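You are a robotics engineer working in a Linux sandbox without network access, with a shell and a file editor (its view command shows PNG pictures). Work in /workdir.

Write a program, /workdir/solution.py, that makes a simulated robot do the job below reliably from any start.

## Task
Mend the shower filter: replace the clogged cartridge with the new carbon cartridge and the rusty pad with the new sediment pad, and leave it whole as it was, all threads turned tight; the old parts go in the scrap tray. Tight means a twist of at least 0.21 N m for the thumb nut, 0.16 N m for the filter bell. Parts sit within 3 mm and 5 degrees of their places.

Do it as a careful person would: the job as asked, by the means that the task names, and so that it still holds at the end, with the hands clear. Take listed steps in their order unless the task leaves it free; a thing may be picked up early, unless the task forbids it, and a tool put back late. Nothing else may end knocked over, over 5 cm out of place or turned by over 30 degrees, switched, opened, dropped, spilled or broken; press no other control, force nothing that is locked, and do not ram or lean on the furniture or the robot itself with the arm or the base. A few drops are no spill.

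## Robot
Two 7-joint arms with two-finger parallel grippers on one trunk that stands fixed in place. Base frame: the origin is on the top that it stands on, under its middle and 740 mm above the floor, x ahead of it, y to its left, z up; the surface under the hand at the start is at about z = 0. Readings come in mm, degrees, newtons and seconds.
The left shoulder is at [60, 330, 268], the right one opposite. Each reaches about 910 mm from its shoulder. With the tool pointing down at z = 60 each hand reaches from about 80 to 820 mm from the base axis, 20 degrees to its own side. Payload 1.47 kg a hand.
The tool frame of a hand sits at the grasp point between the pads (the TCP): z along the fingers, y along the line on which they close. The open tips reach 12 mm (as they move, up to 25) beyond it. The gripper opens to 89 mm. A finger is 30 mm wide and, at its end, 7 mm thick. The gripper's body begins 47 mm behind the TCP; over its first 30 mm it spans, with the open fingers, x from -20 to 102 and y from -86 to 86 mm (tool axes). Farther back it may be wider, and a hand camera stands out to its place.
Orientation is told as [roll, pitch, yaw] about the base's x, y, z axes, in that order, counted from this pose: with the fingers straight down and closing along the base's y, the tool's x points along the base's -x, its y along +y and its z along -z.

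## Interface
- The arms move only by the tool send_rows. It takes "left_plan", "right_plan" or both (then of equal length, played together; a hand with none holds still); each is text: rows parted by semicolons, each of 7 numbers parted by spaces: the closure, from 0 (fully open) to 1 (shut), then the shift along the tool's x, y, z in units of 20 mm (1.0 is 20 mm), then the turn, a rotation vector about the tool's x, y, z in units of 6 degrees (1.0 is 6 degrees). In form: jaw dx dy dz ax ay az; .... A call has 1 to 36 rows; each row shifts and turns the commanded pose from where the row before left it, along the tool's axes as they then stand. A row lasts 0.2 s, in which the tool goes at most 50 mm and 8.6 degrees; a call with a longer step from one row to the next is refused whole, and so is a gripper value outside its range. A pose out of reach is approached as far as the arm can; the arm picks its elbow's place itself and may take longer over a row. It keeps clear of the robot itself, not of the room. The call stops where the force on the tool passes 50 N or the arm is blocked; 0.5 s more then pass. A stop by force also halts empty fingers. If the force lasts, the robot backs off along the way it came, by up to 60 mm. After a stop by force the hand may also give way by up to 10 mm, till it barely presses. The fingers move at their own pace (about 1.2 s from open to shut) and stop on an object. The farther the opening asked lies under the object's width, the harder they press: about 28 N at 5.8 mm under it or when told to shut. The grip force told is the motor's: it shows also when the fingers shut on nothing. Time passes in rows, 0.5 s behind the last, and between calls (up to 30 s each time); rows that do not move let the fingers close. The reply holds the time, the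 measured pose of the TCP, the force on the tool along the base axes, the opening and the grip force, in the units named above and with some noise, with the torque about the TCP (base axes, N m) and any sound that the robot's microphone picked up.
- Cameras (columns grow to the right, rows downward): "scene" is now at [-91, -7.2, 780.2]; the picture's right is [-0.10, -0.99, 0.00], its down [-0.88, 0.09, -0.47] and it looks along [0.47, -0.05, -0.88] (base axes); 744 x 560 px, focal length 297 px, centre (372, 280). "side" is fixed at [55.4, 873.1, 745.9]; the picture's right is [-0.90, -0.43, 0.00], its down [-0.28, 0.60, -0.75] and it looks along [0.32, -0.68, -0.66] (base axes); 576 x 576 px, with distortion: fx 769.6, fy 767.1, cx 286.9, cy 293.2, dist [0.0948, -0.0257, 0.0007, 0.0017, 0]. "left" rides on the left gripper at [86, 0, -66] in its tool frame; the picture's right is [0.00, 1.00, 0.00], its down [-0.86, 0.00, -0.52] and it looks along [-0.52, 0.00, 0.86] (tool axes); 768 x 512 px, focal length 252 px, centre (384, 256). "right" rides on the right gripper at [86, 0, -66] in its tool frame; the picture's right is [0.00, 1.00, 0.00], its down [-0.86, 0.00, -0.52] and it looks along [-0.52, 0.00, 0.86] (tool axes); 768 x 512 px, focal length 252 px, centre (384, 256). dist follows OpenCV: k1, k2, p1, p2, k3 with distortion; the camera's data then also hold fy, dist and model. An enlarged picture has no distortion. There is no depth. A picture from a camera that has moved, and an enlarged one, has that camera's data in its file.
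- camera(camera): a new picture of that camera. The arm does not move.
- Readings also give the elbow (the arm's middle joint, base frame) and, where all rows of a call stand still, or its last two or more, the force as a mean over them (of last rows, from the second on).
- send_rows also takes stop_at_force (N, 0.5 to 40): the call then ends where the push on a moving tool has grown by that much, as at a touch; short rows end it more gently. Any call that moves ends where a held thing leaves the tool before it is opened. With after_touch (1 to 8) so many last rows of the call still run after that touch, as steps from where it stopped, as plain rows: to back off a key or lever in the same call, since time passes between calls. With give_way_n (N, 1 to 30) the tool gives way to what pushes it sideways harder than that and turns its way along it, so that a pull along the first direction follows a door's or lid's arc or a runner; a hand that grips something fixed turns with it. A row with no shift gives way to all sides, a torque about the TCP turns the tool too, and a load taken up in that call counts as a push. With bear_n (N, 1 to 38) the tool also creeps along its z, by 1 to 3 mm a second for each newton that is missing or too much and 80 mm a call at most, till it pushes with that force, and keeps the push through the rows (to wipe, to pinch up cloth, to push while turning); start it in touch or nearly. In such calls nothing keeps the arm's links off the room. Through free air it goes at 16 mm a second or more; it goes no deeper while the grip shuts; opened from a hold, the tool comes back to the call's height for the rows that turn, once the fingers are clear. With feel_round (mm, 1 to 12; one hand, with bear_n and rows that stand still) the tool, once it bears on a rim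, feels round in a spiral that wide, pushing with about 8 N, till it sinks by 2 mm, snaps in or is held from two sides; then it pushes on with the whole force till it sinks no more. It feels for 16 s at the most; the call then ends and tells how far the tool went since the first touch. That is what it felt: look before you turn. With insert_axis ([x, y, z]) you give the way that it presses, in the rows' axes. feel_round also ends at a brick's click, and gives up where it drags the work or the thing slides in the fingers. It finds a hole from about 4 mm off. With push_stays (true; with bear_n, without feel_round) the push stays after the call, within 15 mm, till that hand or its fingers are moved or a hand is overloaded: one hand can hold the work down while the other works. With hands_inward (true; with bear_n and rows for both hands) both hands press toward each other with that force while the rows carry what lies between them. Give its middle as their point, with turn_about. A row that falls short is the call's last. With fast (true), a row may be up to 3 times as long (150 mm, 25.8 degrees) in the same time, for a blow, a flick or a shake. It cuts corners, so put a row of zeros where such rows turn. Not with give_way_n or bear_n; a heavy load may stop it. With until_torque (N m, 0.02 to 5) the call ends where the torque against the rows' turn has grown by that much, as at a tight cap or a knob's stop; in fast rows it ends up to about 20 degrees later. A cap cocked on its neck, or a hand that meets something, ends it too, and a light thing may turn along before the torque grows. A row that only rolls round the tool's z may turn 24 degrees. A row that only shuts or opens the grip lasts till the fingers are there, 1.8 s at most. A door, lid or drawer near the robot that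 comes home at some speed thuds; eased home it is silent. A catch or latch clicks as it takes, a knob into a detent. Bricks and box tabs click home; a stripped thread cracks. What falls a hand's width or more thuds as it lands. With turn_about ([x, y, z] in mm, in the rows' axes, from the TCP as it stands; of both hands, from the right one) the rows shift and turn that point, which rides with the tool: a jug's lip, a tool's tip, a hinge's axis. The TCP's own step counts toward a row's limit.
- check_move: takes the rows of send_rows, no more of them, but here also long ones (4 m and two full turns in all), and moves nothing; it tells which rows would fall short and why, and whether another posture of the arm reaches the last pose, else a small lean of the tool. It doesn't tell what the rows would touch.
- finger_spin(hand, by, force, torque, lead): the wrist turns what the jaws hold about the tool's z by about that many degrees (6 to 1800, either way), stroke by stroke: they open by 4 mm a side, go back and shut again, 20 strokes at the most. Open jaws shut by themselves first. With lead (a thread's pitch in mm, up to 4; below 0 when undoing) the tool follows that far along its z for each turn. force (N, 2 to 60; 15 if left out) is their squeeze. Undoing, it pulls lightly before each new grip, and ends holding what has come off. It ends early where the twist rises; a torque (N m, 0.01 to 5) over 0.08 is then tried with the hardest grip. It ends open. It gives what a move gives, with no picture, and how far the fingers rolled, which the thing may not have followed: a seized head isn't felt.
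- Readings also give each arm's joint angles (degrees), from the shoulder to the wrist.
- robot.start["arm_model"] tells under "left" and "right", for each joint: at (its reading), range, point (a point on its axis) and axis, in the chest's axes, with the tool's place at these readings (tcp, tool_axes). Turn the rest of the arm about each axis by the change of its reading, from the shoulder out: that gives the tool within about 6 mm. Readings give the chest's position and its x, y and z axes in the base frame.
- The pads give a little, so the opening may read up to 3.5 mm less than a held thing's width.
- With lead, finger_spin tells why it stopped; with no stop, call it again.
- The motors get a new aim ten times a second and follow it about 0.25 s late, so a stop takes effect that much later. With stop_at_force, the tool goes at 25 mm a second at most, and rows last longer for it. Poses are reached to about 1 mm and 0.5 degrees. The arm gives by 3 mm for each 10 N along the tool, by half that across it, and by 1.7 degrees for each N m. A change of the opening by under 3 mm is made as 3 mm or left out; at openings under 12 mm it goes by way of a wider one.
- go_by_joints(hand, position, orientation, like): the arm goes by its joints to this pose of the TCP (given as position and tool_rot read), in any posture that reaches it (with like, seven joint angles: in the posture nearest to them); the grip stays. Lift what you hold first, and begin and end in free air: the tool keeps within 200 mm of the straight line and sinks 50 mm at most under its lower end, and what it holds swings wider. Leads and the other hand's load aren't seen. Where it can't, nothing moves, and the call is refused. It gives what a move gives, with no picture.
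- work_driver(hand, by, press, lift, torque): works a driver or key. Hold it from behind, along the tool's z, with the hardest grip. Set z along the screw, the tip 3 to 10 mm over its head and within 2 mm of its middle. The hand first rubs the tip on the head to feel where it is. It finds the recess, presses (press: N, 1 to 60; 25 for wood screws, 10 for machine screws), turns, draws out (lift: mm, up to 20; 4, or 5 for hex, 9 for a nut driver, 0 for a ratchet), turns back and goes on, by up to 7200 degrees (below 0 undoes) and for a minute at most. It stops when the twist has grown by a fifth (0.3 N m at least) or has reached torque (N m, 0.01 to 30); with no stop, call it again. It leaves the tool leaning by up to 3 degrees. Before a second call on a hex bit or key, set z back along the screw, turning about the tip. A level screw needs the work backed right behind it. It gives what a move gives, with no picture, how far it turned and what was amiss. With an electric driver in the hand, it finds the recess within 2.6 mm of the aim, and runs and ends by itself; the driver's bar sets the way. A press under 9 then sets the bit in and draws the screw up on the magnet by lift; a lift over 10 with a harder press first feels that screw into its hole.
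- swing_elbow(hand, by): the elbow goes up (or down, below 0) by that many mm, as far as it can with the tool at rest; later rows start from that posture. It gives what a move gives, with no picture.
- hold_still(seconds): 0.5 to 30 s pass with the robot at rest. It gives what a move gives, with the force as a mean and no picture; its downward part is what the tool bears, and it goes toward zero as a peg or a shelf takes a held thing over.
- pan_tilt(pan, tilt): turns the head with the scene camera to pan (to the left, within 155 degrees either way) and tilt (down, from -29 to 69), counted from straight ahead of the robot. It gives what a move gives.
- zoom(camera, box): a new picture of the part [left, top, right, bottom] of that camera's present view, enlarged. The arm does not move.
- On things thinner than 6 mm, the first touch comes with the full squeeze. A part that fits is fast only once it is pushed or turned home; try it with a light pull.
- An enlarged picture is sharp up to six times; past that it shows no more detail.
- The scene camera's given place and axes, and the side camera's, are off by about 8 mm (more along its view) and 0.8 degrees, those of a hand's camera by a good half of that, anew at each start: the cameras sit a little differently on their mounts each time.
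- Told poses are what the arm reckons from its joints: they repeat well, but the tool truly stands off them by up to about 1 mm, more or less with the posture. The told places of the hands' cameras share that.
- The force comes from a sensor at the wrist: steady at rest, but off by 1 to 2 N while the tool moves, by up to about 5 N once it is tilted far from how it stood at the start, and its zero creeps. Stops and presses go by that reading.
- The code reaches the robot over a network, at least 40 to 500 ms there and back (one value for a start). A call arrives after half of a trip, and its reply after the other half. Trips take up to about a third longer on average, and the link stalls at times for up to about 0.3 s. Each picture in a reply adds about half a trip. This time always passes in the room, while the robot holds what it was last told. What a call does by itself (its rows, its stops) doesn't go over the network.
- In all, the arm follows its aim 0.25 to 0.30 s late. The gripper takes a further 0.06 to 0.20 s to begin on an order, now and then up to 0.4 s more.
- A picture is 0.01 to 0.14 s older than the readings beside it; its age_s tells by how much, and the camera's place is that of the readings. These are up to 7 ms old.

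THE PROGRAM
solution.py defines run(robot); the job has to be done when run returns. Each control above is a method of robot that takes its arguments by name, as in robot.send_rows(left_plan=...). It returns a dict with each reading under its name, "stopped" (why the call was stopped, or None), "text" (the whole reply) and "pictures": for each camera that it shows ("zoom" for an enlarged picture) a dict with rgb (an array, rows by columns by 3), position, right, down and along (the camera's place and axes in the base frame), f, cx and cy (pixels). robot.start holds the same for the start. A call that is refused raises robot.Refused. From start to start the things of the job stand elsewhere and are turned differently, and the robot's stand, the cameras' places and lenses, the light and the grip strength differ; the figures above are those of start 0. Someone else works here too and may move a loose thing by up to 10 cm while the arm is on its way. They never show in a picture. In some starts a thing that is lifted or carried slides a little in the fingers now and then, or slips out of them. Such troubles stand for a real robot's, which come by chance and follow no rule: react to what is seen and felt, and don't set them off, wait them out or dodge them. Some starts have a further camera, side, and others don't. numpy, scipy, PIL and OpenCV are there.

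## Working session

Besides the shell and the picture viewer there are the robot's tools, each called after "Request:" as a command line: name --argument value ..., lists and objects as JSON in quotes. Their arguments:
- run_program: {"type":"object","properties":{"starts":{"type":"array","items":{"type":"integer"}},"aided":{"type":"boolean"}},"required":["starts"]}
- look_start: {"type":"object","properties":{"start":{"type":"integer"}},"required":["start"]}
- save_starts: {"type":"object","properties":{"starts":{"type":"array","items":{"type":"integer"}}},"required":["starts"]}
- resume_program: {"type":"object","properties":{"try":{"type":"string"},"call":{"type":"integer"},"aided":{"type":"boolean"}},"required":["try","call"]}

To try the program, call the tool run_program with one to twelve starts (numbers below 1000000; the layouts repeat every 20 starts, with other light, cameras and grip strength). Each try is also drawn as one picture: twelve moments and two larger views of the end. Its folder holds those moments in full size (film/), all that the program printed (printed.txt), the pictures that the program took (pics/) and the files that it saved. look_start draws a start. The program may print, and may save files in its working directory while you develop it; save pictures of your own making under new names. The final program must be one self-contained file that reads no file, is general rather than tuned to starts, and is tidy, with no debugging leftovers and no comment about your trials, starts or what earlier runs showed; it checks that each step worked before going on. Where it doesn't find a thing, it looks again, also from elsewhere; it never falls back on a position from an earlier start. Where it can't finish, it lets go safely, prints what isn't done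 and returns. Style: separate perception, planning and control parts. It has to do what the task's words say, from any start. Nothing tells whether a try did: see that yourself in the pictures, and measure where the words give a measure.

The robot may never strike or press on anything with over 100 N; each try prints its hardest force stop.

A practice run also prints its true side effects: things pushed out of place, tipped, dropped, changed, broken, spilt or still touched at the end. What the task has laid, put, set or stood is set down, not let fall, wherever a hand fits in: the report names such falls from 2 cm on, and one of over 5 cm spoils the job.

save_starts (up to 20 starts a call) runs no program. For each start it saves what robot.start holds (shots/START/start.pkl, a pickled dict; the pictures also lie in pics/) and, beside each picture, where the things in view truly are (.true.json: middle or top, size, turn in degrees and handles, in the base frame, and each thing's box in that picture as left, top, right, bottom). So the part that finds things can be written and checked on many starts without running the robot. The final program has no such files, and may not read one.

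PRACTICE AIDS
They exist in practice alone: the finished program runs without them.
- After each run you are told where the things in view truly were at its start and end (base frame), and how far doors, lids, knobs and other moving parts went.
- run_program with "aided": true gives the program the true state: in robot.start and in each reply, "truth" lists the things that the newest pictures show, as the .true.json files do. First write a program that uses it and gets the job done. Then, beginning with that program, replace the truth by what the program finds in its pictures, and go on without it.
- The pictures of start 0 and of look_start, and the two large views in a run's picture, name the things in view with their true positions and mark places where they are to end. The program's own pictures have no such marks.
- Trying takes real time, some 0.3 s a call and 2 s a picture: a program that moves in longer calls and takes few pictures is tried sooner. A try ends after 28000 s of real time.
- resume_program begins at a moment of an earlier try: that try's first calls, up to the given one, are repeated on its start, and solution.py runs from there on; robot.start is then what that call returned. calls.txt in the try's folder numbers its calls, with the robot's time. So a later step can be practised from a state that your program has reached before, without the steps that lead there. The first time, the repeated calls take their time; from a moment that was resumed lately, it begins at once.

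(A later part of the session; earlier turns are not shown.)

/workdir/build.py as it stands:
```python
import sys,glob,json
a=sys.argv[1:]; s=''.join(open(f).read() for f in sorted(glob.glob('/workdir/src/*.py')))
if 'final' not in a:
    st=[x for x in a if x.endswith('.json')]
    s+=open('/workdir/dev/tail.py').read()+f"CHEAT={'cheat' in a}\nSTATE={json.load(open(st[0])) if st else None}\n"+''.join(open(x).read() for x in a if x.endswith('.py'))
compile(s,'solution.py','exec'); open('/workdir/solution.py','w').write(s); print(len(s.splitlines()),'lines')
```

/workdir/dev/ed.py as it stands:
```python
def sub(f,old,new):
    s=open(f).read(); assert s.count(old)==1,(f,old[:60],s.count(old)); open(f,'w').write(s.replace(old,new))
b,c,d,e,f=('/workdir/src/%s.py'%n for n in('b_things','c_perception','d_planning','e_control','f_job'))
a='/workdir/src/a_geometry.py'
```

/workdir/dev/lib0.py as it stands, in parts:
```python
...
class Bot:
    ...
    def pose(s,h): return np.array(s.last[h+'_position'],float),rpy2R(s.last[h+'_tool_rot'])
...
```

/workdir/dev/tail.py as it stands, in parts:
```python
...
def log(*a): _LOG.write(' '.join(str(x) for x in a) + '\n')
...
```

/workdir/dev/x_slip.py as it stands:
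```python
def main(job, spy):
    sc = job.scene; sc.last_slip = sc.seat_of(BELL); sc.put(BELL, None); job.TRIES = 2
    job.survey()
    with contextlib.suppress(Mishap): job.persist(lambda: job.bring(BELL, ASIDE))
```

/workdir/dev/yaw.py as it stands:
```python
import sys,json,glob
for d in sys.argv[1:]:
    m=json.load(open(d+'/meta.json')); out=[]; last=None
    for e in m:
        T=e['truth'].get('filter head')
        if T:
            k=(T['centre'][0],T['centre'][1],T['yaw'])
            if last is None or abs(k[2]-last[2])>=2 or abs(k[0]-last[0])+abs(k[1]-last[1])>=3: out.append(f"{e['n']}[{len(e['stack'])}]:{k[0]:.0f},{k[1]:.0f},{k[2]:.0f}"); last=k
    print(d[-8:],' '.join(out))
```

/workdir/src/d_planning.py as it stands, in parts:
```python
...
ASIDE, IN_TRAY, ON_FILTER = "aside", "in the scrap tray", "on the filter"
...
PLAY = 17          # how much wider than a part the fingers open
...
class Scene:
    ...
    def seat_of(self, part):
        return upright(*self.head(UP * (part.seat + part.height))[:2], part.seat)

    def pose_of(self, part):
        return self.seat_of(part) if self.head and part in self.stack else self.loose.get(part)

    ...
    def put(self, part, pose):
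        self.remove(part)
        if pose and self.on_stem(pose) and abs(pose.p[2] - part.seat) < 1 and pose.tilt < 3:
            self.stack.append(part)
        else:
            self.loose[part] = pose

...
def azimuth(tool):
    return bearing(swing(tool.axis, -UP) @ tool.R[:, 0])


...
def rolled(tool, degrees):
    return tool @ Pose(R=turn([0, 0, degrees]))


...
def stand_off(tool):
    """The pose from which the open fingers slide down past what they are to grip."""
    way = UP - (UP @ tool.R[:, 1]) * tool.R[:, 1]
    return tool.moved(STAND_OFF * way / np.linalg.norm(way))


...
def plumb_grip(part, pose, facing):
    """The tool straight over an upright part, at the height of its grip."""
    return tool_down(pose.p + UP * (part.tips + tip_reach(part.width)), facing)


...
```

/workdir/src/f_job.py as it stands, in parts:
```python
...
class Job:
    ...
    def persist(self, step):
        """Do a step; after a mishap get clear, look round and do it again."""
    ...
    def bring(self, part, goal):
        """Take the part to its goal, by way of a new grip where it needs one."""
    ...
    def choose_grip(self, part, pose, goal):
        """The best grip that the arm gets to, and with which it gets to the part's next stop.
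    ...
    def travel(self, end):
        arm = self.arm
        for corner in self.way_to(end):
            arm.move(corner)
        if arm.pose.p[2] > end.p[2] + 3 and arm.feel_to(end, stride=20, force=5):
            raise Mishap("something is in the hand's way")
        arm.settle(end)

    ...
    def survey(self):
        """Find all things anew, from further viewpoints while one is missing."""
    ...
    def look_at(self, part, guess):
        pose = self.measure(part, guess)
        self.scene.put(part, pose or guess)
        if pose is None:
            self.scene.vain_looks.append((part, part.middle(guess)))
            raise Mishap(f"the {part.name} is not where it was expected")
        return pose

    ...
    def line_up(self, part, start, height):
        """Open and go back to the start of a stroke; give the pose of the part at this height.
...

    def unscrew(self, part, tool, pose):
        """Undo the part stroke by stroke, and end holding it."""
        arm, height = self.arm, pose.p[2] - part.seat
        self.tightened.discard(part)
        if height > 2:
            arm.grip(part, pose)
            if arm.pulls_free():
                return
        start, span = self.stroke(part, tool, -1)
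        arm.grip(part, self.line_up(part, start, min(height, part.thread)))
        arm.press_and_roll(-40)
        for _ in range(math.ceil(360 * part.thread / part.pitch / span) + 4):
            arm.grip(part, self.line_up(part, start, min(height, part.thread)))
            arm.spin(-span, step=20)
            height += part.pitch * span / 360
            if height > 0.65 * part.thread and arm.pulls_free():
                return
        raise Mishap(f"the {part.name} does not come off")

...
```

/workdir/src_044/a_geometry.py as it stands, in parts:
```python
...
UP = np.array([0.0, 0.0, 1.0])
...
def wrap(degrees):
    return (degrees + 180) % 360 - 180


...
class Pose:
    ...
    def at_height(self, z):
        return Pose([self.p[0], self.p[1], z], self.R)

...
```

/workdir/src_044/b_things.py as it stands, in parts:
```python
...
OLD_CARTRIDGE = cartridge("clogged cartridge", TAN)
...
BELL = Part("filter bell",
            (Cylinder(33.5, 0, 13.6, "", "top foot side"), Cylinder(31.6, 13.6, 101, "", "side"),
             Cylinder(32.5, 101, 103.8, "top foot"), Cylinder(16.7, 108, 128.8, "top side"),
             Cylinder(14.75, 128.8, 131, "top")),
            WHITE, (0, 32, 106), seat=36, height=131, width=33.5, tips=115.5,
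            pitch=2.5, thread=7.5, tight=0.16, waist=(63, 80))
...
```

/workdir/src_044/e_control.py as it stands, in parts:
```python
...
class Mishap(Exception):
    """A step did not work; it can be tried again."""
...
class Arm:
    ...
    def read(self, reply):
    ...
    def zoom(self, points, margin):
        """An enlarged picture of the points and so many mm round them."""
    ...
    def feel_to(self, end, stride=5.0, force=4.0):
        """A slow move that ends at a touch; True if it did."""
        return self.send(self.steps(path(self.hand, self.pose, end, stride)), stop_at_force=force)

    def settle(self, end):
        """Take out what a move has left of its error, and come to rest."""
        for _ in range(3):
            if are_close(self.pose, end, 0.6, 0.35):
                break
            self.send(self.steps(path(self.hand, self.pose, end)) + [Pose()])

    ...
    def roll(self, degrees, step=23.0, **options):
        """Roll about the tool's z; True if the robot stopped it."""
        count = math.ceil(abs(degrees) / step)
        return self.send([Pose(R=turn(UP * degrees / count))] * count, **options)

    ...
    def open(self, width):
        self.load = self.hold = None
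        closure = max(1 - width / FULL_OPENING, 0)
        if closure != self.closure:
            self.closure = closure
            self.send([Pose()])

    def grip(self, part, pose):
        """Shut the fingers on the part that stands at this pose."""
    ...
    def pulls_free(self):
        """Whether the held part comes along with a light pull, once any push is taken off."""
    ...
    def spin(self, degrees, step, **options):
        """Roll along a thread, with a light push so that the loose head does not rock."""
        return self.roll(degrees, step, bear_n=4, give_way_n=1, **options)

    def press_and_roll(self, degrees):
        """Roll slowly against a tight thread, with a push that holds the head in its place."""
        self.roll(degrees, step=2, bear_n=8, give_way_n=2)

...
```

View /workdir/v/a.png

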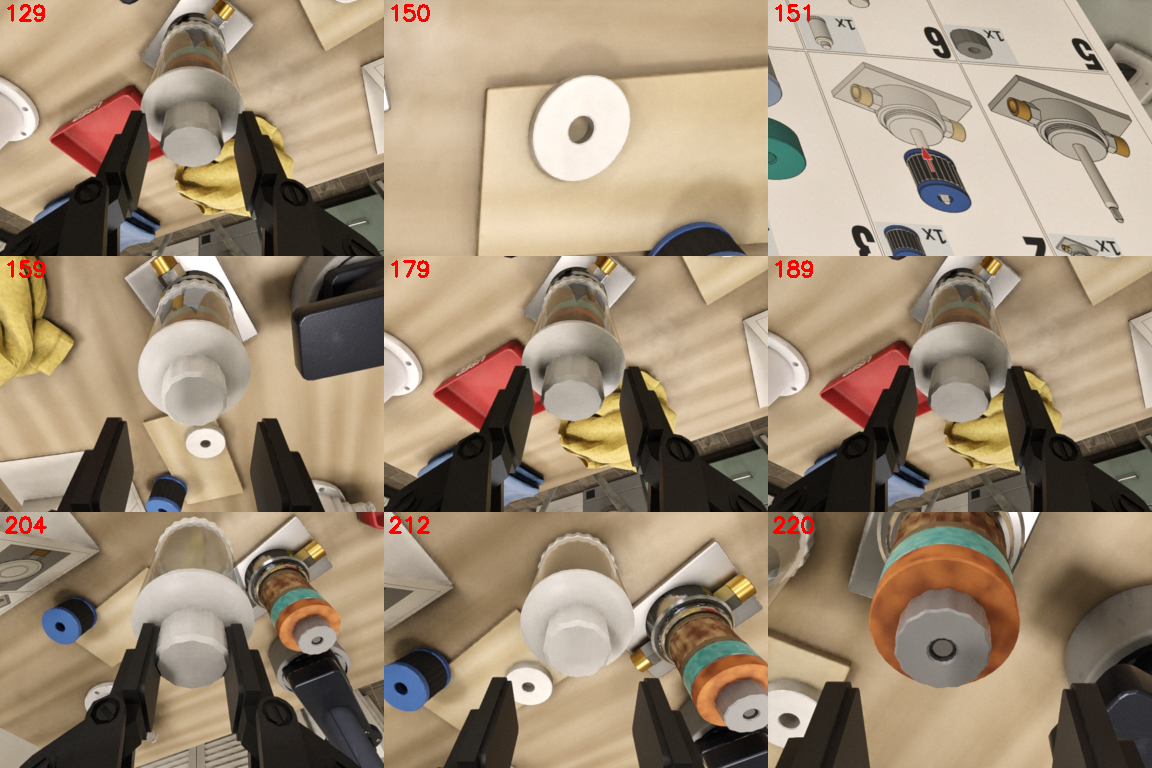

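```bash
cd /workdir; grep "PART filter\|unscrew\|PRINT" runs/047_start224/log.txt | grep -v "settle\|check\|zoom\|/open\|roll_to" | sed 's/fetch\/unscrew\///; s/ j7=[-0-9]*//; s/ freez.*col [^ ]*//' | cut -c1-150 | head -50; python dev/yaw.py runs/047_start224; python build.py runs/045_start228/state_53.json dev/x_slip.py
```

```text
   PART filter bell ok sup 0.61 foot [148.3,-23.0,36.0] err [3.3,-1.0,-7.5] Ttilt 0 Tyaw -30.0 0.4s
   PART filter bell ok sup 0.89 foot [145.8,-22.6,43.4] err [0.8,-0.6,-0.1] Ttilt 0 Tyaw -30.0 0.3s
26 grip t=185.9 l p=[145.3,-22.5,183.7] r=[-0.4,0.1,74.9] F=[-1.5,0.2,0.4] Tz=0.01 w=33.6/28  
27 pulls_free t=186.8 l p=[145.3,-22.5,183.7] r=[-0.4,0.1,74.9] F=[-1.9,0.2,0.4] Tz=0.0 w=33.6/28  
28 pulls_free t=188.1 l p=[145.3,-22.5,183.7] r=[-0.4,0.1,74.9] F=[-0.6,0.0,0.1] Tz=0.01 w=33.6/28 STOP stopped in row 4 (left hand): the force on the
   PART filter bell ok sup 0.93 foot [145.6,-22.7,43.0] err [0.6,-0.7,-0.5] Ttilt 0 Tyaw -30.0 0.3s
38 grip t=197.3 l p=[145.8,-22.9,184.0] r=[0.0,0.4,-35.6] F=[-1.1,-1.3,0.2] Tz=0.0 w=33.6/28  
39 press_and_roll/roll t=201.9 l p=[145.9,-22.8,182.0] r=[0.3,0.4,3.7] F=[-0.5,1.5,7.4] Tz=-0.4 w=33.6/28  
   PART filter bell ok sup 0.88 foot [144.7,-22.8,43.0] err [0.7,-0.8,-0.5] Ttilt 0 Tyaw -26.0 0.3s
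46 grip t=209.9 l p=[144.8,-22.9,183.9] r=[0.2,-0.3,-35.1] F=[-0.7,-1.1,0.0] Tz=0.02 w=33.6/27  
47 spin/roll t=213.3 l p=[146.2,-22.9,180.8] r=[0.4,-0.1,-126.0] F=[-0.2,0.5,5.7] Tz=-0.58 w=33.2/27  
48 pulls_free t=214.2 l p=[146.2,-22.9,180.8] r=[0.4,-0.1,-126.0] F=[-0.2,-0.5,0.7] Tz=-0.33 w=33.2/27  
49 pulls_free t=215.5 l p=[146.4,-22.7,180.8] r=[0.4,-0.1,-125.8] F=[-0.4,-0.2,-0.1] Tz=-0.02 w=33.2/27 STOP stopped in row 4 (left hand): the force o
   PART filter bell ok sup 0.89 foot [150.1,-17.7,43.0] err [0.1,-0.7,-0.5] Ttilt 0 Tyaw 178.0 0.3s
55 grip t=223.8 l p=[150.0,-17.5,183.4] r=[0.1,0.0,-34.9] F=[-0.4,-0.5,0.2] Tz=0.02 w=33.6/28  
56 spin/roll t=227.2 l p=[151.3,-18.7,183.9] r=[0.1,-0.3,-125.9] F=[-0.3,-0.5,4.5] Tz=-0.61 w=33.6/28  
57 pulls_free t=228.1 l p=[151.3,-18.5,183.9] r=[0.2,-0.4,-125.7] F=[0.3,-3.1,0.0] Tz=-0.34 w=33.6/28  
58 pulls_free t=229.5 l p=[151.7,-18.3,184.0] r=[0.3,-0.4,-125.3] F=[1.4,-1.9,-0.1] Tz=0.04 w=33.6/27 STOP stopped in row 4 (left hand): the force on 
   PART filter bell ok sup 0.86 foot [152.3,-19.2,42.8] err [0.3,-0.2,-0.7] Ttilt 0 Tyaw 86.0 0.3s
66 grip t=239.9 l p=[152.5,-19.5,183.5] r=[0.1,0.1,-35.3] F=[-0.6,-0.9,0.2] Tz=0.02 w=33.6/28  
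67 spin/roll t=243.3 l p=[153.9,-21.1,183.7] r=[0.0,-0.4,-126.2] F=[0.4,-0.6,4.4] Tz=-0.61 w=33.6/28  
68 pulls_free t=244.2 l p=[154.2,-20.7,183.7] r=[0.0,-0.3,-125.6] F=[0.9,-2.5,0.4] Tz=-0.36 w=33.6/28  
69 pulls_free t=245.6 l p=[154.5,-19.8,183.7] r=[0.0,-0.2,-124.9] F=[0.3,-2.0,0.4] Tz=0.0 w=33.6/28 STOP stopped in row 4 (left hand): the force on th
   PART filter bell ok sup 0.88 foot [154.9,-19.9,43.0] err [0.9,-0.9,-0.5] Ttilt 0 Tyaw -5.0 0.3s
78 grip t=257.1 l p=[154.5,-19.3,183.2] r=[0.1,-0.2,-35.3] F=[0.4,0.2,0.2] Tz=0.02 w=33.6/28  
79 spin/roll t=260.6 l p=[154.3,-20.5,183.3] r=[-0.1,0.1,-125.7] F=[-0.1,0.3,5.1] Tz=-0.56 w=33.6/28  
80 pulls_free t=261.4 l p=[154.2,-20.2,183.4] r=[0.0,0.0,-125.6] F=[0.0,-3.3,0.1] Tz=-0.35 w=33.6/28  
81 pulls_free t=262.8 l p=[154.4,-20.0,183.4] r=[0.1,0.0,-125.3] F=[0.0,-3.3,0.0] Tz=-0.06 w=33.6/28 STOP stopped in row 4 (left hand): the force on t
   PART filter bell ok sup 0.88 foot [154.7,-21.0,42.7] err [0.7,-1.0,-0.8] Ttilt 0 Tyaw -96.0 0.3s
89 grip t=273.2 l p=[155.3,-21.5,183.4] r=[0.3,0.3,-35.0] F=[0.2,0.6,0.2] Tz=0.02 w=33.6/28  
90 spin/roll t=276.6 l p=[155.8,-21.5,183.4] r=[0.3,0.0,-126.1] F=[0.2,-0.6,4.5] Tz=-0.68 w=33.6/28  
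91 pulls_free t=277.5 l p=[155.8,-21.2,183.5] r=[0.4,0.0,-125.8] F=[0.9,-2.0,2.5] Tz=-0.48 w=33.6/28  
92 pulls_free t=279.0 l p=[155.9,-20.7,183.6] r=[0.3,0.0,-125.5] F=[0.2,0.1,0.0] Tz=0.04 w=33.6/28 STOP stopped in row 4 (left hand): the force on the
   PART filter bell ok sup 0.89 foot [157.0,-20.1,42.9] err [1.0,-0.1,-0.6] Ttilt 0 Tyaw 173.0 0.3s
100 grip t=289.6 l p=[156.7,-19.9,183.6] r=[0.2,0.2,-35.2] F=[-0.4,-0.4,0.1] Tz=0.0 w=33.6/28  
101 spin/roll t=293.0 l p=[157.0,-20.2,183.6] r=[0.1,0.4,-126.1] F=[-0.2,0.8,4.9] Tz=-0.63 w=34.0/28  
102 pulls_free t=293.9 l p=[157.0,-20.1,183.6] r=[0.1,0.3,-126.0] F=[0.5,-2.5,2.2] Tz=-0.51 w=34.0/28  
103 pulls_free t=295.3 l p=[157.1,-19.4,183.6] r=[0.1,0.3,-125.5] F=[0.7,-2.6,0.1] Tz=-0.03 w=34.0/28 STOP stopped in row 4 (left hand): the force on 
   PART filter bell ok sup 0.92 foot [157.0,-20.1,42.9] err [1.0,-0.1,-0.6] Ttilt 0 Tyaw 78.0 0.3s
113 grip t=307.8 l p=[157.5,-20.3,183.5] r=[-0.1,0.3,-35.4] F=[-0.4,-0.7,0.1] Tz=0.0 w=34.0/28  
114 spin/roll t=311.2 l p=[157.6,-21.0,183.3] r=[0.1,-0.8,-126.2] F=[2.0,0.3,4.8] Tz=-0.66 w=33.6/28  
115 pulls_free t=312.1 l p=[158.1,-20.4,183.3] r=[0.1,-0.7,-125.6] F=[3.8,-2.2,0.0] Tz=-0.1 w=33.6/28  
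116 pulls_free t=313.7 l p=[156.7,-20.9,187.8] r=[-0.3,-0.7,-125.3] F=[-0.1,-0.2,-1.3] Tz=0.0 w=33.6/28  
   PART filter bell ok sup 0.87 foot [250.5,49.9,63.9] err [0.4,0.8,-0.6] Ttilt 1 Tyaw -115.0 0.3s
   PART filter bell ok sup 0.82 foot [251.2,49.7,0.2] err [1.2,-0.3,-0.3] Ttilt 0 Tyaw -115.0 0.4s
start224 4[4]:145,-22,-72 44[4]:144,-22,-70 53[4]:150,-17,133 62[4]:152,-19,42 74[4]:154,-19,-49 85[4]:154,-20,-140 98[4]:156,-20,129 109[4]:156,-20,34 125[4]:158,-19,-70
1980 lines
```

Request:
resume_program --try "044_start228" --call 135 --aided true

```text
start 228: the program ran to its end; ended at 323 s after 55 calls; force stops 0; side effects: none; picture: runs/048_start228/film.png
truly, at the start (base frame, mm): filter head middle [180.0, -46.0, 64.0], turned -126.0 degrees; new carbon cartridge middle [332.0, 227.0, 21.0], turned 13.0 degrees; mineral ring middle [180.0, -46.0, 96.0], turned -126.0 degrees; new sediment pad middle [293.0, 54.0, 14.0], turned 173.0 degrees; thumb nut middle [180.0, -46.0, 123.0], turned -126.0 degrees; filter bell middle [180.0, -46.0, 102.0], turned -126.0 degrees; clogged cartridge middle [180.0, -46.0, 67.0], turned -126.0 degrees; rusty pad middle [180.0, -46.0, 110.0], turned -126.0 degrees; scrap top [297.0, -234.0, 4.0], turned -83.0 degrees; yellow t-shirt middle [470.0, -146.0, 28.0], its own corners (two of the hem, then the upper outer ends) [[407.0, -128.0, 2.0], [436.0, -215.0, 2.0], [466.0, -242.0, 1.0], [426.0, -64.0, 1.0]], the middle of its top edge [570.0, -167.0, 2.0], 20% lying open; scrap tray middle [297.0, -234.0, 15.0], turned -83.0 degrees; shower filter leaflet middle [514.0, 275.0, 133.0], turned -91.0 degrees; folded blue t-shirt middle [467.0, -475.0, 31.0], turned -89.0 degrees; spares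 board middle [267.0, 133.0, 4.0], turned -82.0 degrees; folded blue t-shirt middle [477.0, -470.0, 10.0], turned -91.0 degrees; iron heat dial middle [820.0, -175.0, 218.0], turned to 0.0 degrees (shut 0.0, open 270.0)
truly, at the end (base frame, mm): filter head middle [182.0, -42.0, 64.0], turned 29.0 degrees; new carbon cartridge middle [332.0, 227.0, 21.0], turned 13.0 degrees; mineral ring middle [182.0, -42.0, 96.0], turned 29.0 degrees; new sediment pad middle [293.0, 54.0, 14.0], turned 173.0 degrees; thumb nut middle [182.0, -42.0, 123.0], turned 29.0 degrees; filter bell middle [311.0, -71.0, 66.0], turned -19.0 degrees; clogged cartridge middle [182.0, -42.0, 67.0], turned 29.0 degrees; rusty pad middle [182.0, -42.0, 110.0], turned 29.0 degrees; scrap top [297.0, -234.0, 4.0], turned -83.0 degrees; yellow t-shirt middle [470.0, -146.0, 28.0], its own corners (two of the hem, then the upper outer ends) [[407.0, -128.0, 2.0], [436.0, -215.0, 2.0], [466.0, -242.0, 1.0], [426.0, -64.0, 1.0]], the middle of its top edge [570.0, -167.0, 2.0], 20% lying open; scrap tray middle [297.0, -234.0, 15.0], turned -83.0 degrees; spares board middle [267.0, 133.0, 4.0], turned -82.0 degrees; panel board middle [435.0, -132.0, -155.0], turned -90.0 degrees; top deck middle [531.0, -132.0, -131.0], turned -90.0 degrees; arm board middle [435.0, 125.0, -134.0], turned -90.0 degrees; shower filter leaflet middle [514.0, 275.0, 133.0], turned -91.0 degrees
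truly, parts that move: iron heat dial turns from 0 (shut) to 270 (open) degrees: 0 at the start, 0 to 0 on the way, 0 at the end
```

```bash
cd /workdir; show(){ grep "PART filter\|unscrew\|PRINT" $1/log.txt | grep -v "settle\|check\|zoom\|/open\|roll_to" | sed 's/fetch\/unscrew\///; s/ j7=[-0-9]*//; s/ freez.*col [^ ]*//' | cut -c1-130 | head -$2; python dev/yaw.py $1; }; show runs/048_start228 18; ls -d runs/02[12]*; for d in runs/022*; do echo $d; grep -v "settle\|check\|zoom" $d/log.txt | sed 's/ j7=[-0-9]*//; s/ freez.*col [^ ]*//' | cut -c1-140 | head -32; done; grep -l "bell left the fingers" runs/0*/printed.txt | tr '\n' ' '
```

```text
   PART filter bell ok sup 0.72 foot [178.2,-44.7,43.4] err [-1.8,1.3,-0.1] Ttilt 0 Tyaw -85.0 0.4s
   PART filter bell ok sup 0.91 foot [180.1,-45.6,43.2] err [0.1,0.4,-0.3] Ttilt 0 Tyaw -85.0 0.3s
20 grip t=258.4 l p=[180.1,-45.9,183.3] r=[-0.2,0.1,75.5] F=[0.7,-0.5,-0.1] Tz=0.02 w=34.0/28  
21 pulls_free t=259.7 l p=[180.1,-45.9,183.3] r=[-0.2,0.1,75.5] F=[1.1,-0.6,0.2] Tz=0.02 w=34.0/28  
22 pulls_free t=261.5 l p=[180.1,-45.9,183.3] r=[-0.2,0.1,75.5] F=[0.2,-0.6,0.2] Tz=0.03 w=34.0/27 STOP stopped in row 4 (left han
   PART filter bell ok sup 0.90 foot [180.4,-45.6,43.3] err [0.4,0.4,-0.2] Ttilt 0 Tyaw -85.0 0.3s
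32 grip t=275.3 l p=[180.7,-45.8,183.3] r=[0.0,0.0,-24.1] F=[-0.3,-1.2,0.6] Tz=0.04 w=33.6/28  
33 press_and_roll/roll t=280.3 l p=[182.2,-44.8,181.3] r=[-0.2,-0.3,14.7] F=[0.0,1.0,6.4] Tz=-0.43 w=33.6/28  
   PART filter bell ok sup 0.91 foot [180.0,-45.7,43.3] err [0.0,0.3,-0.2] Ttilt 0 Tyaw -83.0 0.3s
38 grip t=288.4 l p=[180.0,-45.4,183.2] r=[-0.2,0.0,-24.4] F=[-0.4,-1.6,0.2] Tz=0.03 w=33.6/27  
39 spin/roll t=292.3 l p=[179.9,-45.9,178.3] r=[-0.1,0.1,-115.2] F=[0.3,0.0,2.7] Tz=-0.47 w=33.6/28  
40 pulls_free t=293.5 l p=[179.9,-45.9,178.3] r=[-0.1,0.1,-115.2] F=[0.0,-0.6,0.4] Tz=-0.3 w=33.6/28  
41 pulls_free t=295.5 l p=[179.8,-46.0,182.4] r=[-0.1,0.1,-114.4] F=[-0.2,-0.7,0.0] Tz=0.02 w=33.6/28  
   PART filter bell ok sup 0.90 foot [313.5,-72.5,68.0] err [-0.4,0.6,-0.5] Ttilt 0 Tyaw -19.0 0.4s
   PART filter bell ok sup 0.88 foot [310.5,-69.8,-0.2] err [-0.5,1.2,-0.7] Ttilt 0 Tyaw -19.0 0.3s
start228 3[4]:180,-46,-126 48[4]:182,-42,29
runs/021_start100
runs/022_start100
runs/022_start100
    [('bell', [205.0, 24.0, 109.0], -46.0, 0), ('head', [205.0, 24.0, 64.0], -45.0, 0)]
1  t=232.1 l p=[204.4,24.2,183.4] r=[0.1,-0.2,-20.0] F=[-0.7,-2.9,0.0] Tz=-0.01 w=33.9/23  
2 pulls_free t=233.5 l p=[204.3,24.0,183.3] r=[0.2,-0.2,-20.0] F=[-0.2,-0.8,0.0] Tz=-0.02 w=33.9/23 STOP stopped in row 4 (left hand): the f
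free False
    [('bell', [205.0, 23.0, 109.0], -46.0, 0), ('head', [205.0, 23.0, 64.0], -45.0, 0)]
3 press_and_roll/roll t=236.2 l p=[204.9,23.9,182.9] r=[0.0,0.0,-6.2] F=[2.4,-1.1,6.4] Tz=-0.51 w=33.6/26  
    [('bell', [205.0, 24.0, 109.0], -43.0, 0), ('head', [205.0, 23.0, 64.0], -45.0, 0)]
4 pulls_free t=238.2 l p=[205.2,24.5,183.0] r=[0.0,0.0,-5.4] F=[3.2,-1.2,0.1] Tz=-0.18 w=33.6/27  
5 pulls_free t=239.4 l p=[204.7,25.3,182.7] r=[-0.1,-0.1,-5.1] F=[0.4,-0.8,0.1] Tz=0.0 w=33.6/27 STOP stopped in row 3 (left hand): the forc
6 press_and_roll/roll t=241.7 l p=[205.1,24.2,182.7] r=[0.3,0.0,9.8] F=[-0.6,1.6,9.8] Tz=-0.02 w=33.6/27  
    [('bell', [205.0, 24.0, 109.0], -27.0, 0), ('head', [205.0, 25.0, 64.0], -44.0, 0)]
7 pulls_free t=243.7 l p=[204.6,25.2,182.9] r=[0.0,-0.1,9.8] F=[0.9,-1.7,0.3] Tz=-0.01 w=33.6/28  
8 pulls_free t=245.3 l p=[204.2,26.1,188.0] r=[0.3,0.0,9.8] F=[0.1,-0.3,-0.9] Tz=0.0 w=33.6/27  
free
    [('bell', [205.0, 26.0, 114.0], -27.0, 1), ('head', [205.0, 25.0, 64.0], -44.0, 0)]
END t 245.3 calls 8
runs/017_start118/printed.txt runs/017_start119/printed.txt runs/017_start120/printed.txt runs/017_start121/printed.txt runs/018_start126/printed.txt runs/020_start100/printed.txt runs/023_start102/printed.txt runs/026_start142/printed.txt runs/026_start149/printed.txt runs/029_start146/printed.txt runs/037_start178/printed.txt runs/044_start224/printed.txt runs/044_start228/printed.txt 
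```

```bash
cd /workdir && for w in "3[34]\." "\(2[89]\|30\)\."; do grep -h "unscrew/press_and_roll" runs/0{38,42,45}*/log.txt | grep "w=$w" | sed 's/.*Tz=\([-0-9.]*\).*/\1/' | sort -n | tr '\n' ' '; echo; done; cat > dev/x_jam.py <<'EOF'
def yaws(job):
    job.arm.zoom(job.scene.head(UP * 80), 90)
    log('   YAW bell', _TRUTH['filter bell']['yaw'], 'head', _TRUTH['filter head']['yaw'], 'rel', wrap(_TRUTH['filter bell']['yaw'] - _TRUTH['filter head']['yaw']), _TRUTH['filter bell']['centre'], _TRUTH['filter head']['centre'])
def main(job, spy):
    sc, arm = job.scene, job.arm; sc.last_slip = sc.seat_of(BELL); sc.put(BELL, None)
    job.survey(); pose = sc.pose_of(BELL)
    wide = replace(BELL, width=65, tips=90, waist=())
    tool = job.choose_grip(BELL, pose, ASIDE); arm.open(50); job.travel(stand_off(tool)); pose = job.look_at(BELL, pose)
    arm.open(65 + PLAY); tool = plumb_grip(wide, pose, azimuth(tool)); arm.settle(tool.at_height(arm.pose.p[2]))
    log('touch', arm.feel_to(tool)); arm.settle(tool); arm.grip(wide, pose); yaws(job)
    for k in range(10):
        arm.roll(-4, step=2, bear_n=14, give_way_n=3); yaws(job)
    log('free', arm.pulls_free()); yaws(job)
EOF
python build.py runs/045_start224/state_53.json dev/x_jam.py
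```

```text
-0.06 -0.06 -0.05 -0.05 -0.05 -0.05 -0.05 -0.04 -0.04 -0.04 -0.04 -0.04 -0.04 -0.04 -0.04 -0.04 -0.04 -0.04 -0.03 -0.03 -0.03 
-0.16 -0.15 -0.1 -0.08 -0.07 -0.05 -0.04 -0.03 -0.03 -0.03 -0.03 -0.03 -0.03 -0.03 -0.02 0.03 0.06 0.09 
1989 lines
```

Request:
resume_program --try "044_start224" --call 123 --aided true

```text
start 224: the program ran to its end; ended at 203 s after 49 calls; force stops 0; side effects: sf bell is still touched; picture: runs/049_start224/film.png
truly, at the start (base frame, mm): filter head middle [145.0, -22.0, 64.0], turned -72.0 degrees; new carbon cartridge middle [250.0, 227.0, 26.0], turned -108.0 degrees; mineral ring middle [145.0, -22.0, 96.0], turned -72.0 degrees; new sediment pad middle [174.0, 147.0, 14.0], turned -97.0 degrees; thumb nut middle [145.0, -22.0, 123.0], turned -72.0 degrees; filter bell middle [145.0, -22.0, 102.0], turned -72.0 degrees; clogged cartridge middle [145.0, -22.0, 67.0], turned -72.0 degrees; rusty pad middle [145.0, -22.0, 110.0], turned -72.0 degrees; scrap top [201.0, -207.0, 4.0], turned -92.0 degrees; folded blue t-shirt middle [367.0, -425.0, 31.0], turned -89.0 degrees; folded blue t-shirt middle [377.0, -420.0, 10.0], turned -91.0 degrees; yellow t-shirt middle [370.0, -96.0, 28.0], its own corners (two of the hem, then the upper outer ends) [[307.0, -78.0, 2.0], [336.0, -165.0, 2.0], [366.0, -192.0, 1.0], [326.0, -14.0, 1.0]], the middle of its top edge [470.0, -117.0, 2.0], 20% lying open; scrap tray middle [201.0, -207.0, 15.0], turned -92.0 degrees; shower filter leaflet middle [405.0, 340.0, 133.0], turned -94.0 degrees; iron heat dial middle [720.0, -125.0, 218.0], turned to 0.0 degrees (shut 0.0, open 270.0); spares board middle [194.0, 185.0, 4.0], turned -86.0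 degrees
truly, at the end (base frame, mm): filter head middle [145.0, -22.0, 64.0], turned -62.0 degrees; new carbon cartridge middle [250.0, 227.0, 26.0], turned -108.0 degrees; mineral ring middle [145.0, -22.0, 96.0], turned -62.0 degrees; new sediment pad middle [174.0, 147.0, 14.0], turned -97.0 degrees; thumb nut middle [145.0, -22.0, 123.0], turned -62.0 degrees; filter bell middle [145.0, -22.0, 109.0], turned -18.0 degrees; clogged cartridge middle [145.0, -22.0, 67.0], turned -62.0 degrees; rusty pad middle [145.0, -22.0, 110.0], turned -62.0 degrees; scrap top [201.0, -207.0, 4.0], turned -92.0 degrees; scrap tray middle [201.0, -207.0, 15.0], turned -92.0 degrees; spares board middle [194.0, 185.0, 4.0], turned -86.0 degrees; yellow t-shirt middle [370.0, -96.0, 28.0], its own corners (two of the hem, then the upper outer ends) [[307.0, -78.0, 2.0], [336.0, -165.0, 2.0], [366.0, -192.0, 1.0], [326.0, -14.0, 1.0]], the middle of its top edge [470.0, -117.0, 2.0], 20% lying open; shower filter leaflet middle [405.0, 340.0, 133.0], turned -94.0 degrees
truly, parts that move: iron heat dial turns from 0 (shut) to 270 (open) degrees: 0 at the start, 0 to 0 on the way, 0 at the end
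```

```bash
cd /workdir && d=$(ls -d runs/* | tail -1); echo $d; sed -n '/touch/,$p' $d/log.txt | grep -v "zoom\|settle" | sed 's/ j7=[-0-9]*//' | cut -c1-130
```

```text
runs/049_start224
touch False
25 grip t=187.6 l p=[145.2,-22.9,153.3] r=[0.2,-0.1,75.2] F=[-2.7,0.1,0.9] Tz=-0.02 w=64.0/27  
   YAW bell -30.0 head -72.0 rel 42.0 [145.0, -22.0, 109.0] [145.0, -22.0, 64.0]
27 roll t=188.9 l p=[145.2,-23.8,153.2] r=[0.1,-0.1,77.6] F=[-4.6,6.7,15.6] Tz=-0.68 w=64.0/27  
   YAW bell -27.0 head -72.0 rel 45.0 [144.0, -23.0, 109.0] [144.0, -23.0, 64.0]
29 roll t=190.1 l p=[145.2,-24.0,152.7] r=[-0.1,0.3,81.2] F=[1.1,-0.2,10.2] Tz=-0.97 w=64.4/28  
   YAW bell -25.0 head -69.0 rel 44.0 [145.0, -23.0, 109.0] [145.0, -23.0, 64.0]
31 roll t=191.3 l p=[144.5,-24.0,151.8] r=[-0.1,0.3,85.3] F=[-1.4,1.5,13.6] Tz=-0.87 w=64.8/28  
   YAW bell -24.0 head -68.0 rel 44.0 [144.0, -23.0, 109.0] [144.0, -23.0, 64.0]
33 roll t=192.5 l p=[144.6,-24.1,150.5] r=[0.0,0.4,89.6] F=[0.3,1.1,11.8] Tz=-0.69 w=64.8/28  
   YAW bell -24.0 head -68.0 rel 44.0 [144.0, -23.0, 109.0] [144.0, -23.0, 64.0]
35 roll t=193.7 l p=[144.8,-24.1,149.7] r=[0.0,0.6,94.1] F=[-1.7,-0.3,10.8] Tz=-0.62 w=64.8/28  
   YAW bell -24.0 head -68.0 rel 44.0 [144.0, -23.0, 109.0] [144.0, -23.0, 64.0]
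37 roll t=195.1 l p=[144.8,-24.4,148.4] r=[0.0,0.5,98.1] F=[0.8,-1.0,10.9] Tz=-0.45 w=64.4/28  
   YAW bell -24.0 head -68.0 rel 44.0 [144.0, -23.0, 109.0] [144.0, -23.0, 64.0]
39 roll t=196.3 l p=[145.0,-24.6,147.7] r=[-0.1,0.5,102.1] F=[-0.1,0.8,12.8] Tz=-0.49 w=64.0/27  
   YAW bell -24.0 head -68.0 rel 44.0 [144.0, -23.0, 109.0] [144.0, -23.0, 64.0]
41 roll t=197.5 l p=[145.0,-24.6,147.4] r=[0.0,0.7,104.9] F=[0.9,0.2,13.0] Tz=-1.1 w=64.0/26  
   YAW bell -23.0 head -67.0 rel 44.0 [144.0, -23.0, 109.0] [144.0, -23.0, 64.0]
43 roll t=198.7 l p=[144.7,-24.8,146.6] r=[0.0,0.6,108.8] F=[-1.3,0.4,13.2] Tz=-1.02 w=64.4/27  
   YAW bell -20.0 head -65.0 rel 45.0 [144.0, -23.0, 109.0] [144.0, -23.0, 64.0]
45 roll t=199.9 l p=[144.8,-24.5,146.1] r=[0.0,0.7,112.7] F=[-1.3,-0.1,13.2] Tz=-1.06 w=64.4/28  
   YAW bell -19.0 head -63.0 rel 44.0 [144.0, -23.0, 109.0] [144.0, -23.0, 64.0]
47 pulls_free t=200.9 l p=[145.0,-24.3,146.1] r=[0.0,0.8,113.1] F=[-0.5,-1.8,9.1] Tz=-0.89 w=64.4/27  
48 pulls_free t=202.5 l p=[145.1,-23.6,146.0] r=[0.0,0.7,113.9] F=[-0.2,0.4,0.1] Tz=0.01 w=64.4/27 STOP stopped in row 5 (left han
free False
   YAW bell -18.0 head -62.0 rel 44.0 [145.0, -22.0, 109.0] [145.0, -22.0, 64.0]
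END t 202.5 calls 49
```

```bash
cd /workdir; cat > dev/x_jam.py <<'EOF'
def yaws(job):
    a = job.arm; a.zoom(job.scene.head(UP * 80), 90); B, H = _TRUTH['filter bell'], _TRUTH['filter head']
    log(f"   YAW az {azimuth(a.pose):.0f} z {a.pose.p[2]:.1f} Tz {a.torque} Fz {a.push} head {H['yaw']} rel {wrap(B['yaw'] - H['yaw'])} bellz {B['centre'][2]} tilt {B['tilt']}")
def prepare(job):
    sc, arm = job.scene, job.arm; sc.last_slip = sc.seat_of(BELL); sc.put(BELL, None)
    job.survey(); pose = sc.pose_of(BELL)
    tool = job.choose_grip(BELL, pose, ASIDE); arm.open(50); job.travel(stand_off(tool)); pose = job.look_at(BELL, pose)
    tool = plumb_grip(BELL, pose, azimuth(tool)); arm.settle(stand_off(tool)); arm.feel_to(tool); arm.settle(tool); arm.grip(BELL, pose); yaws(job)
    return arm
EOF
cat > dev/x_jamA.py <<'EOF'
def main(job, spy):
    arm = prepare(job)
    for k in range(6): arm.roll(6, step=2, bear_n=4, give_way_n=1); yaws(job)
    for k in range(9): arm.roll(-6, step=2, bear_n=4, give_way_n=1); yaws(job)
    log('   YAW free', arm.pulls_free()); yaws(job)
EOF
python build.py runs/045_start224/state_53.json dev/x_jam.py dev/x_jamA.py
```

```text
1990 lines
```

Request:
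resume_program --try "044_start224" --call 123 --aided true

```text
start 224: the program ran to its end; ended at 217 s after 60 calls; force stops 0; side effects: sf bell is still touched; picture: runs/050_start224/film.png
truly, at the start (base frame, mm): filter head middle [145.0, -22.0, 64.0], turned -72.0 degrees; new carbon cartridge middle [250.0, 227.0, 26.0], turned -108.0 degrees; mineral ring middle [145.0, -22.0, 96.0], turned -72.0 degrees; new sediment pad middle [174.0, 147.0, 14.0], turned -97.0 degrees; thumb nut middle [145.0, -22.0, 123.0], turned -72.0 degrees; filter bell middle [145.0, -22.0, 102.0], turned -72.0 degrees; clogged cartridge middle [145.0, -22.0, 67.0], turned -72.0 degrees; rusty pad middle [145.0, -22.0, 110.0], turned -72.0 degrees; scrap top [201.0, -207.0, 4.0], turned -92.0 degrees; folded blue t-shirt middle [367.0, -425.0, 31.0], turned -89.0 degrees; folded blue t-shirt middle [377.0, -420.0, 10.0], turned -91.0 degrees; yellow t-shirt middle [370.0, -96.0, 28.0], its own corners (two of the hem, then the upper outer ends) [[307.0, -78.0, 2.0], [336.0, -165.0, 2.0], [366.0, -192.0, 1.0], [326.0, -14.0, 1.0]], the middle of its top edge [470.0, -117.0, 2.0], 20% lying open; scrap tray middle [201.0, -207.0, 15.0], turned -92.0 degrees; shower filter leaflet middle [405.0, 340.0, 133.0], turned -94.0 degrees; iron heat dial middle [720.0, -125.0, 218.0], turned to 0.0 degrees (shut 0.0, open 270.0); spares board middle [194.0, 185.0, 4.0], turned -86.0 degrees
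truly, at the end (base frame, mm): filter head middle [145.0, -22.0, 64.0], turned -72.0 degrees; new carbon cartridge middle [250.0, 227.0, 26.0], turned -108.0 degrees; mineral ring middle [145.0, -22.0, 96.0], turned -72.0 degrees; new sediment pad middle [174.0, 147.0, 14.0], turned -97.0 degrees; thumb nut middle [145.0, -22.0, 123.0], turned -72.0 degrees; filter bell middle [145.0, -21.0, 118.0], turned -11.0 degrees; clogged cartridge middle [145.0, -22.0, 67.0], turned -72.0 degrees; rusty pad middle [145.0, -22.0, 110.0], turned -72.0 degrees; scrap top [201.0, -207.0, 4.0], turned -92.0 degrees; scrap tray middle [201.0, -207.0, 15.0], turned -92.0 degrees; spares board middle [194.0, 185.0, 4.0], turned -86.0 degrees; yellow t-shirt middle [370.0, -96.0, 28.0], its own corners (two of the hem, then the upper outer ends) [[307.0, -78.0, 2.0], [336.0, -165.0, 2.0], [366.0, -192.0, 1.0], [326.0, -14.0, 1.0]], the middle of its top edge [470.0, -117.0, 2.0], 20% lying open
truly, parts that move: iron heat dial turns from 0 (shut) to 270 (open) degrees: 0 at the start, 0 to 0 on the way, 0 at the end
```

```bash
cd /workdir && d=$(ls -d runs/* | tail -1); echo $d; grep "YAW\|heard\|sound" $d/log.txt | cut -c1-200
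```

```text
runs/050_start224
   YAW az -105 z 183.2 Tz 0.02 Fz 0.2 head -72.0 rel 42.0 bellz 109.0 tilt 0
   YAW az -111 z 183.1 Tz 0.04 Fz 3.9 head -72.0 rel 37.0 bellz 109.0 tilt 0
   YAW az -117 z 183.1 Tz 0.04 Fz 5.3 head -72.0 rel 31.0 bellz 109.0 tilt 0
   YAW az -123 z 183.0 Tz 0.04 Fz 3.0 head -72.0 rel 25.0 bellz 109.0 tilt 0
   YAW az -129 z 183.0 Tz 0.04 Fz 5.3 head -72.0 rel 19.0 bellz 109.0 tilt 0
   YAW az -135 z 182.9 Tz 0.04 Fz 3.5 head -72.0 rel 13.0 bellz 109.0 tilt 0
   YAW az -141 z 182.9 Tz 0.04 Fz 3.3 head -72.0 rel 7.0 bellz 109.0 tilt 0
   YAW az -135 z 182.9 Tz -0.04 Fz 3.4 head -72.0 rel 12.0 bellz 109.0 tilt 0
   YAW az -129 z 183.0 Tz -0.03 Fz 3.5 head -72.0 rel 19.0 bellz 109.0 tilt 0
   YAW az -123 z 183.0 Tz -0.04 Fz 3.5 head -72.0 rel 25.0 bellz 109.0 tilt 0
   YAW az -117 z 183.1 Tz -0.04 Fz 3.3 head -72.0 rel 30.0 bellz 109.0 tilt 0
   YAW az -111 z 183.1 Tz -0.04 Fz 3.2 head -72.0 rel 36.0 bellz 109.0 tilt 0
   YAW az -105 z 183.5 Tz -0.01 Fz 3.3 head -72.0 rel 42.0 bellz 109.0 tilt 0
   YAW az -99 z 183.5 Tz 0.0 Fz 3.4 head -72.0 rel 49.0 bellz 109.0 tilt 0
   YAW az -93 z 183.5 Tz 0.0 Fz 3.1 head -72.0 rel 55.0 bellz 109.0 tilt 0
   YAW az -87 z 183.5 Tz -0.01 Fz 5.1 head -72.0 rel 60.0 bellz 109.0 tilt 0
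   YAW free True
   YAW az -87 z 192.4 Tz 0.0 Fz -1.2 head -72.0 rel 61.0 bellz 118.0 tilt 0
```

```bash
cd /workdir; cat > /tmp/e8.py <<'EOF'
exec(open('/workdir/dev/ed.py').read())
sub(f,"""        arm.grip(part, self.line_up(part, start, min(height, part.thread)))
        arm.press_and_roll(-40)
        for _ in range(""","""        self.loosen(part, start, min(height, part.thread))
        for _ in range(""")
sub(f,"""    def unscrew(self, part, tool, pose):""",'''    def loosen(self, part, start, height):
        """Turn the part slowly till it runs easily.

        One that has fallen onto its thread may be caught there, so it is first turned in a little.
        """
        arm = self.arm
        for turn_in in (40 if height > 2 else 0, 40):
            arm.grip(part, self.line_up(part, rolled(start, -turn_in), height))
            if turn_in:
                arm.spin(turn_in, step=4, until_torque=0.1)
            arm.press_and_roll(-turn_in / 2 - 40)
            if abs(arm.torque) < 0.25:
                return
        raise Mishap(f"the {part.name} is stuck on its thread")

    def unscrew(self, part, tool, pose):''')
EOF
python /tmp/e8.py; python build.py runs/045_start228/state_53.json dev/x_slip.py
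```

```text
1994 lines
```

Request:
resume_program --try "044_start228" --call 135 --aided true

```text
start 228: the program ran to its end; ended at 341 s after 65 calls; force stops 0; side effects: none; picture: runs/051_start228/film.png
truly, at the start (base frame, mm): filter head middle [180.0, -46.0, 64.0], turned -126.0 degrees; new carbon cartridge middle [332.0, 227.0, 21.0], turned 13.0 degrees; mineral ring middle [180.0, -46.0, 96.0], turned -126.0 degrees; new sediment pad middle [293.0, 54.0, 14.0], turned 173.0 degrees; thumb nut middle [180.0, -46.0, 123.0], turned -126.0 degrees; filter bell middle [180.0, -46.0, 102.0], turned -126.0 degrees; clogged cartridge middle [180.0, -46.0, 67.0], turned -126.0 degrees; rusty pad middle [180.0, -46.0, 110.0], turned -126.0 degrees; scrap top [297.0, -234.0, 4.0], turned -83.0 degrees; yellow t-shirt middle [470.0, -146.0, 28.0], its own corners (two of the hem, then the upper outer ends) [[407.0, -128.0, 2.0], [436.0, -215.0, 2.0], [466.0, -242.0, 1.0], [426.0, -64.0, 1.0]], the middle of its top edge [570.0, -167.0, 2.0], 20% lying open; scrap tray middle [297.0, -234.0, 15.0], turned -83.0 degrees; shower filter leaflet middle [514.0, 275.0, 133.0], turned -91.0 degrees; folded blue t-shirt middle [467.0, -475.0, 31.0], turned -89.0 degrees; spares board middle [267.0, 133.0, 4.0], turned -82.0 degrees; folded blue t-shirt middle [477.0, -470.0, 10.0], turned -91.0 degrees; iron heat dial middle [820.0, -175.0, 218.0], turned to 0.0 degrees (shut 0.0, open 270.0)
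truly, at the end (base frame, mm): filter head middle [180.0, -46.0, 64.0], turned -126.0 degrees; new carbon cartridge middle [332.0, 227.0, 21.0], turned 13.0 degrees; mineral ring middle [180.0, -46.0, 96.0], turned -126.0 degrees; new sediment pad middle [293.0, 54.0, 14.0], turned 173.0 degrees; thumb nut middle [180.0, -46.0, 123.0], turned -126.0 degrees; filter bell middle [310.0, -71.0, 66.0], turned 115.0 degrees; clogged cartridge middle [180.0, -46.0, 67.0], turned -126.0 degrees; rusty pad middle [180.0, -46.0, 110.0], turned -126.0 degrees; scrap top [297.0, -234.0, 4.0], turned -83.0 degrees; yellow t-shirt middle [470.0, -146.0, 28.0], its own corners (two of the hem, then the upper outer ends) [[407.0, -128.0, 2.0], [436.0, -215.0, 2.0], [466.0, -242.0, 1.0], [426.0, -64.0, 1.0]], the middle of its top edge [570.0, -167.0, 2.0], 20% lying open; scrap tray middle [297.0, -234.0, 15.0], turned -83.0 degrees; spares board middle [267.0, 133.0, 4.0], turned -82.0 degrees; panel board middle [435.0, -132.0, -155.0], turned -90.0 degrees; top deck middle [531.0, -132.0, -131.0], turned -90.0 degrees; shower filter leaflet middle [514.0, 275.0, 133.0], turned -91.0 degrees; arm board middle [435.0, 125.0, -134.0], turned -90.0 degrees
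truly, parts that move: iron heat dial turns from 0 (shut) to 270 (open) degrees: 0 at the start, 0 to 0 on the way, 0 at the end
```

```bash
cd /workdir && d=$(ls -d runs/* | tail -1); echo $d; grep "unscrew\|loosen\|PRINT" $d/log.txt | grep -v "settle\|check\|zoom\|/open\|roll_to" | sed 's/fetch\/unscrew\///; s/ j7=[-0-9]*//' | cut -c1-130; python dev/yaw.py $d; cat > dev/x_tray.py <<'EOF'
def main(job, spy):
    job.persist(lambda: job.bring(OLD_CARTRIDGE, IN_TRAY))
EOF
python build.py runs/045_start227/state_348.json dev/x_tray.py
```

```text
runs/051_start228
23 grip t=263.2 l p=[180.2,-45.7,183.6] r=[0.0,-0.2,75.4] F=[0.4,-1.2,0.4] Tz=0.02 w=34.0/27  
24 pulls_free t=264.5 l p=[180.2,-45.7,183.6] r=[0.0,-0.2,75.4] F=[0.4,-1.1,0.5] Tz=0.02 w=34.0/28  
25 pulls_free t=266.2 l p=[180.3,-45.7,183.6] r=[0.0,-0.2,75.4] F=[0.0,-0.8,0.1] Tz=0.03 w=34.0/29 STOP stopped in row 4 (left han
35 loosen/grip t=279.5 l p=[181.1,-45.5,183.3] r=[0.3,0.4,15.5] F=[-0.5,-0.2,0.3] Tz=0.03 w=33.1/27  
36 loosen/spin/roll t=282.6 l p=[181.0,-45.9,183.1] r=[0.2,0.3,-24.7] F=[-0.8,-1.4,3.6] Tz=0.06 w=33.1/28  
37 loosen/press_and_roll/roll t=289.8 l p=[181.0,-45.3,183.4] r=[0.2,0.6,35.3] F=[-0.9,-0.9,6.5] Tz=0.02 w=33.1/28  
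47 grip t=305.1 l p=[179.9,-45.3,183.9] r=[-0.3,-0.1,-24.8] F=[-0.1,-0.4,-0.1] Tz=0.03 w=34.0/28  
48 spin/roll t=309.1 l p=[181.2,-46.1,184.0] r=[-0.6,-0.2,-114.5] F=[0.2,0.7,5.1] Tz=-0.02 w=34.0/28  
49 pulls_free t=310.3 l p=[180.6,-45.8,184.2] r=[-0.4,-0.1,-114.6] F=[1.0,-0.1,2.8] Tz=0.04 w=34.0/28  
50 pulls_free t=312.3 l p=[180.5,-45.1,187.8] r=[-0.9,-0.3,-114.6] F=[0.2,-0.8,-1.2] Tz=0.01 w=34.0/28  
start228 3[4]:180,-46,-126
1992 lines
```

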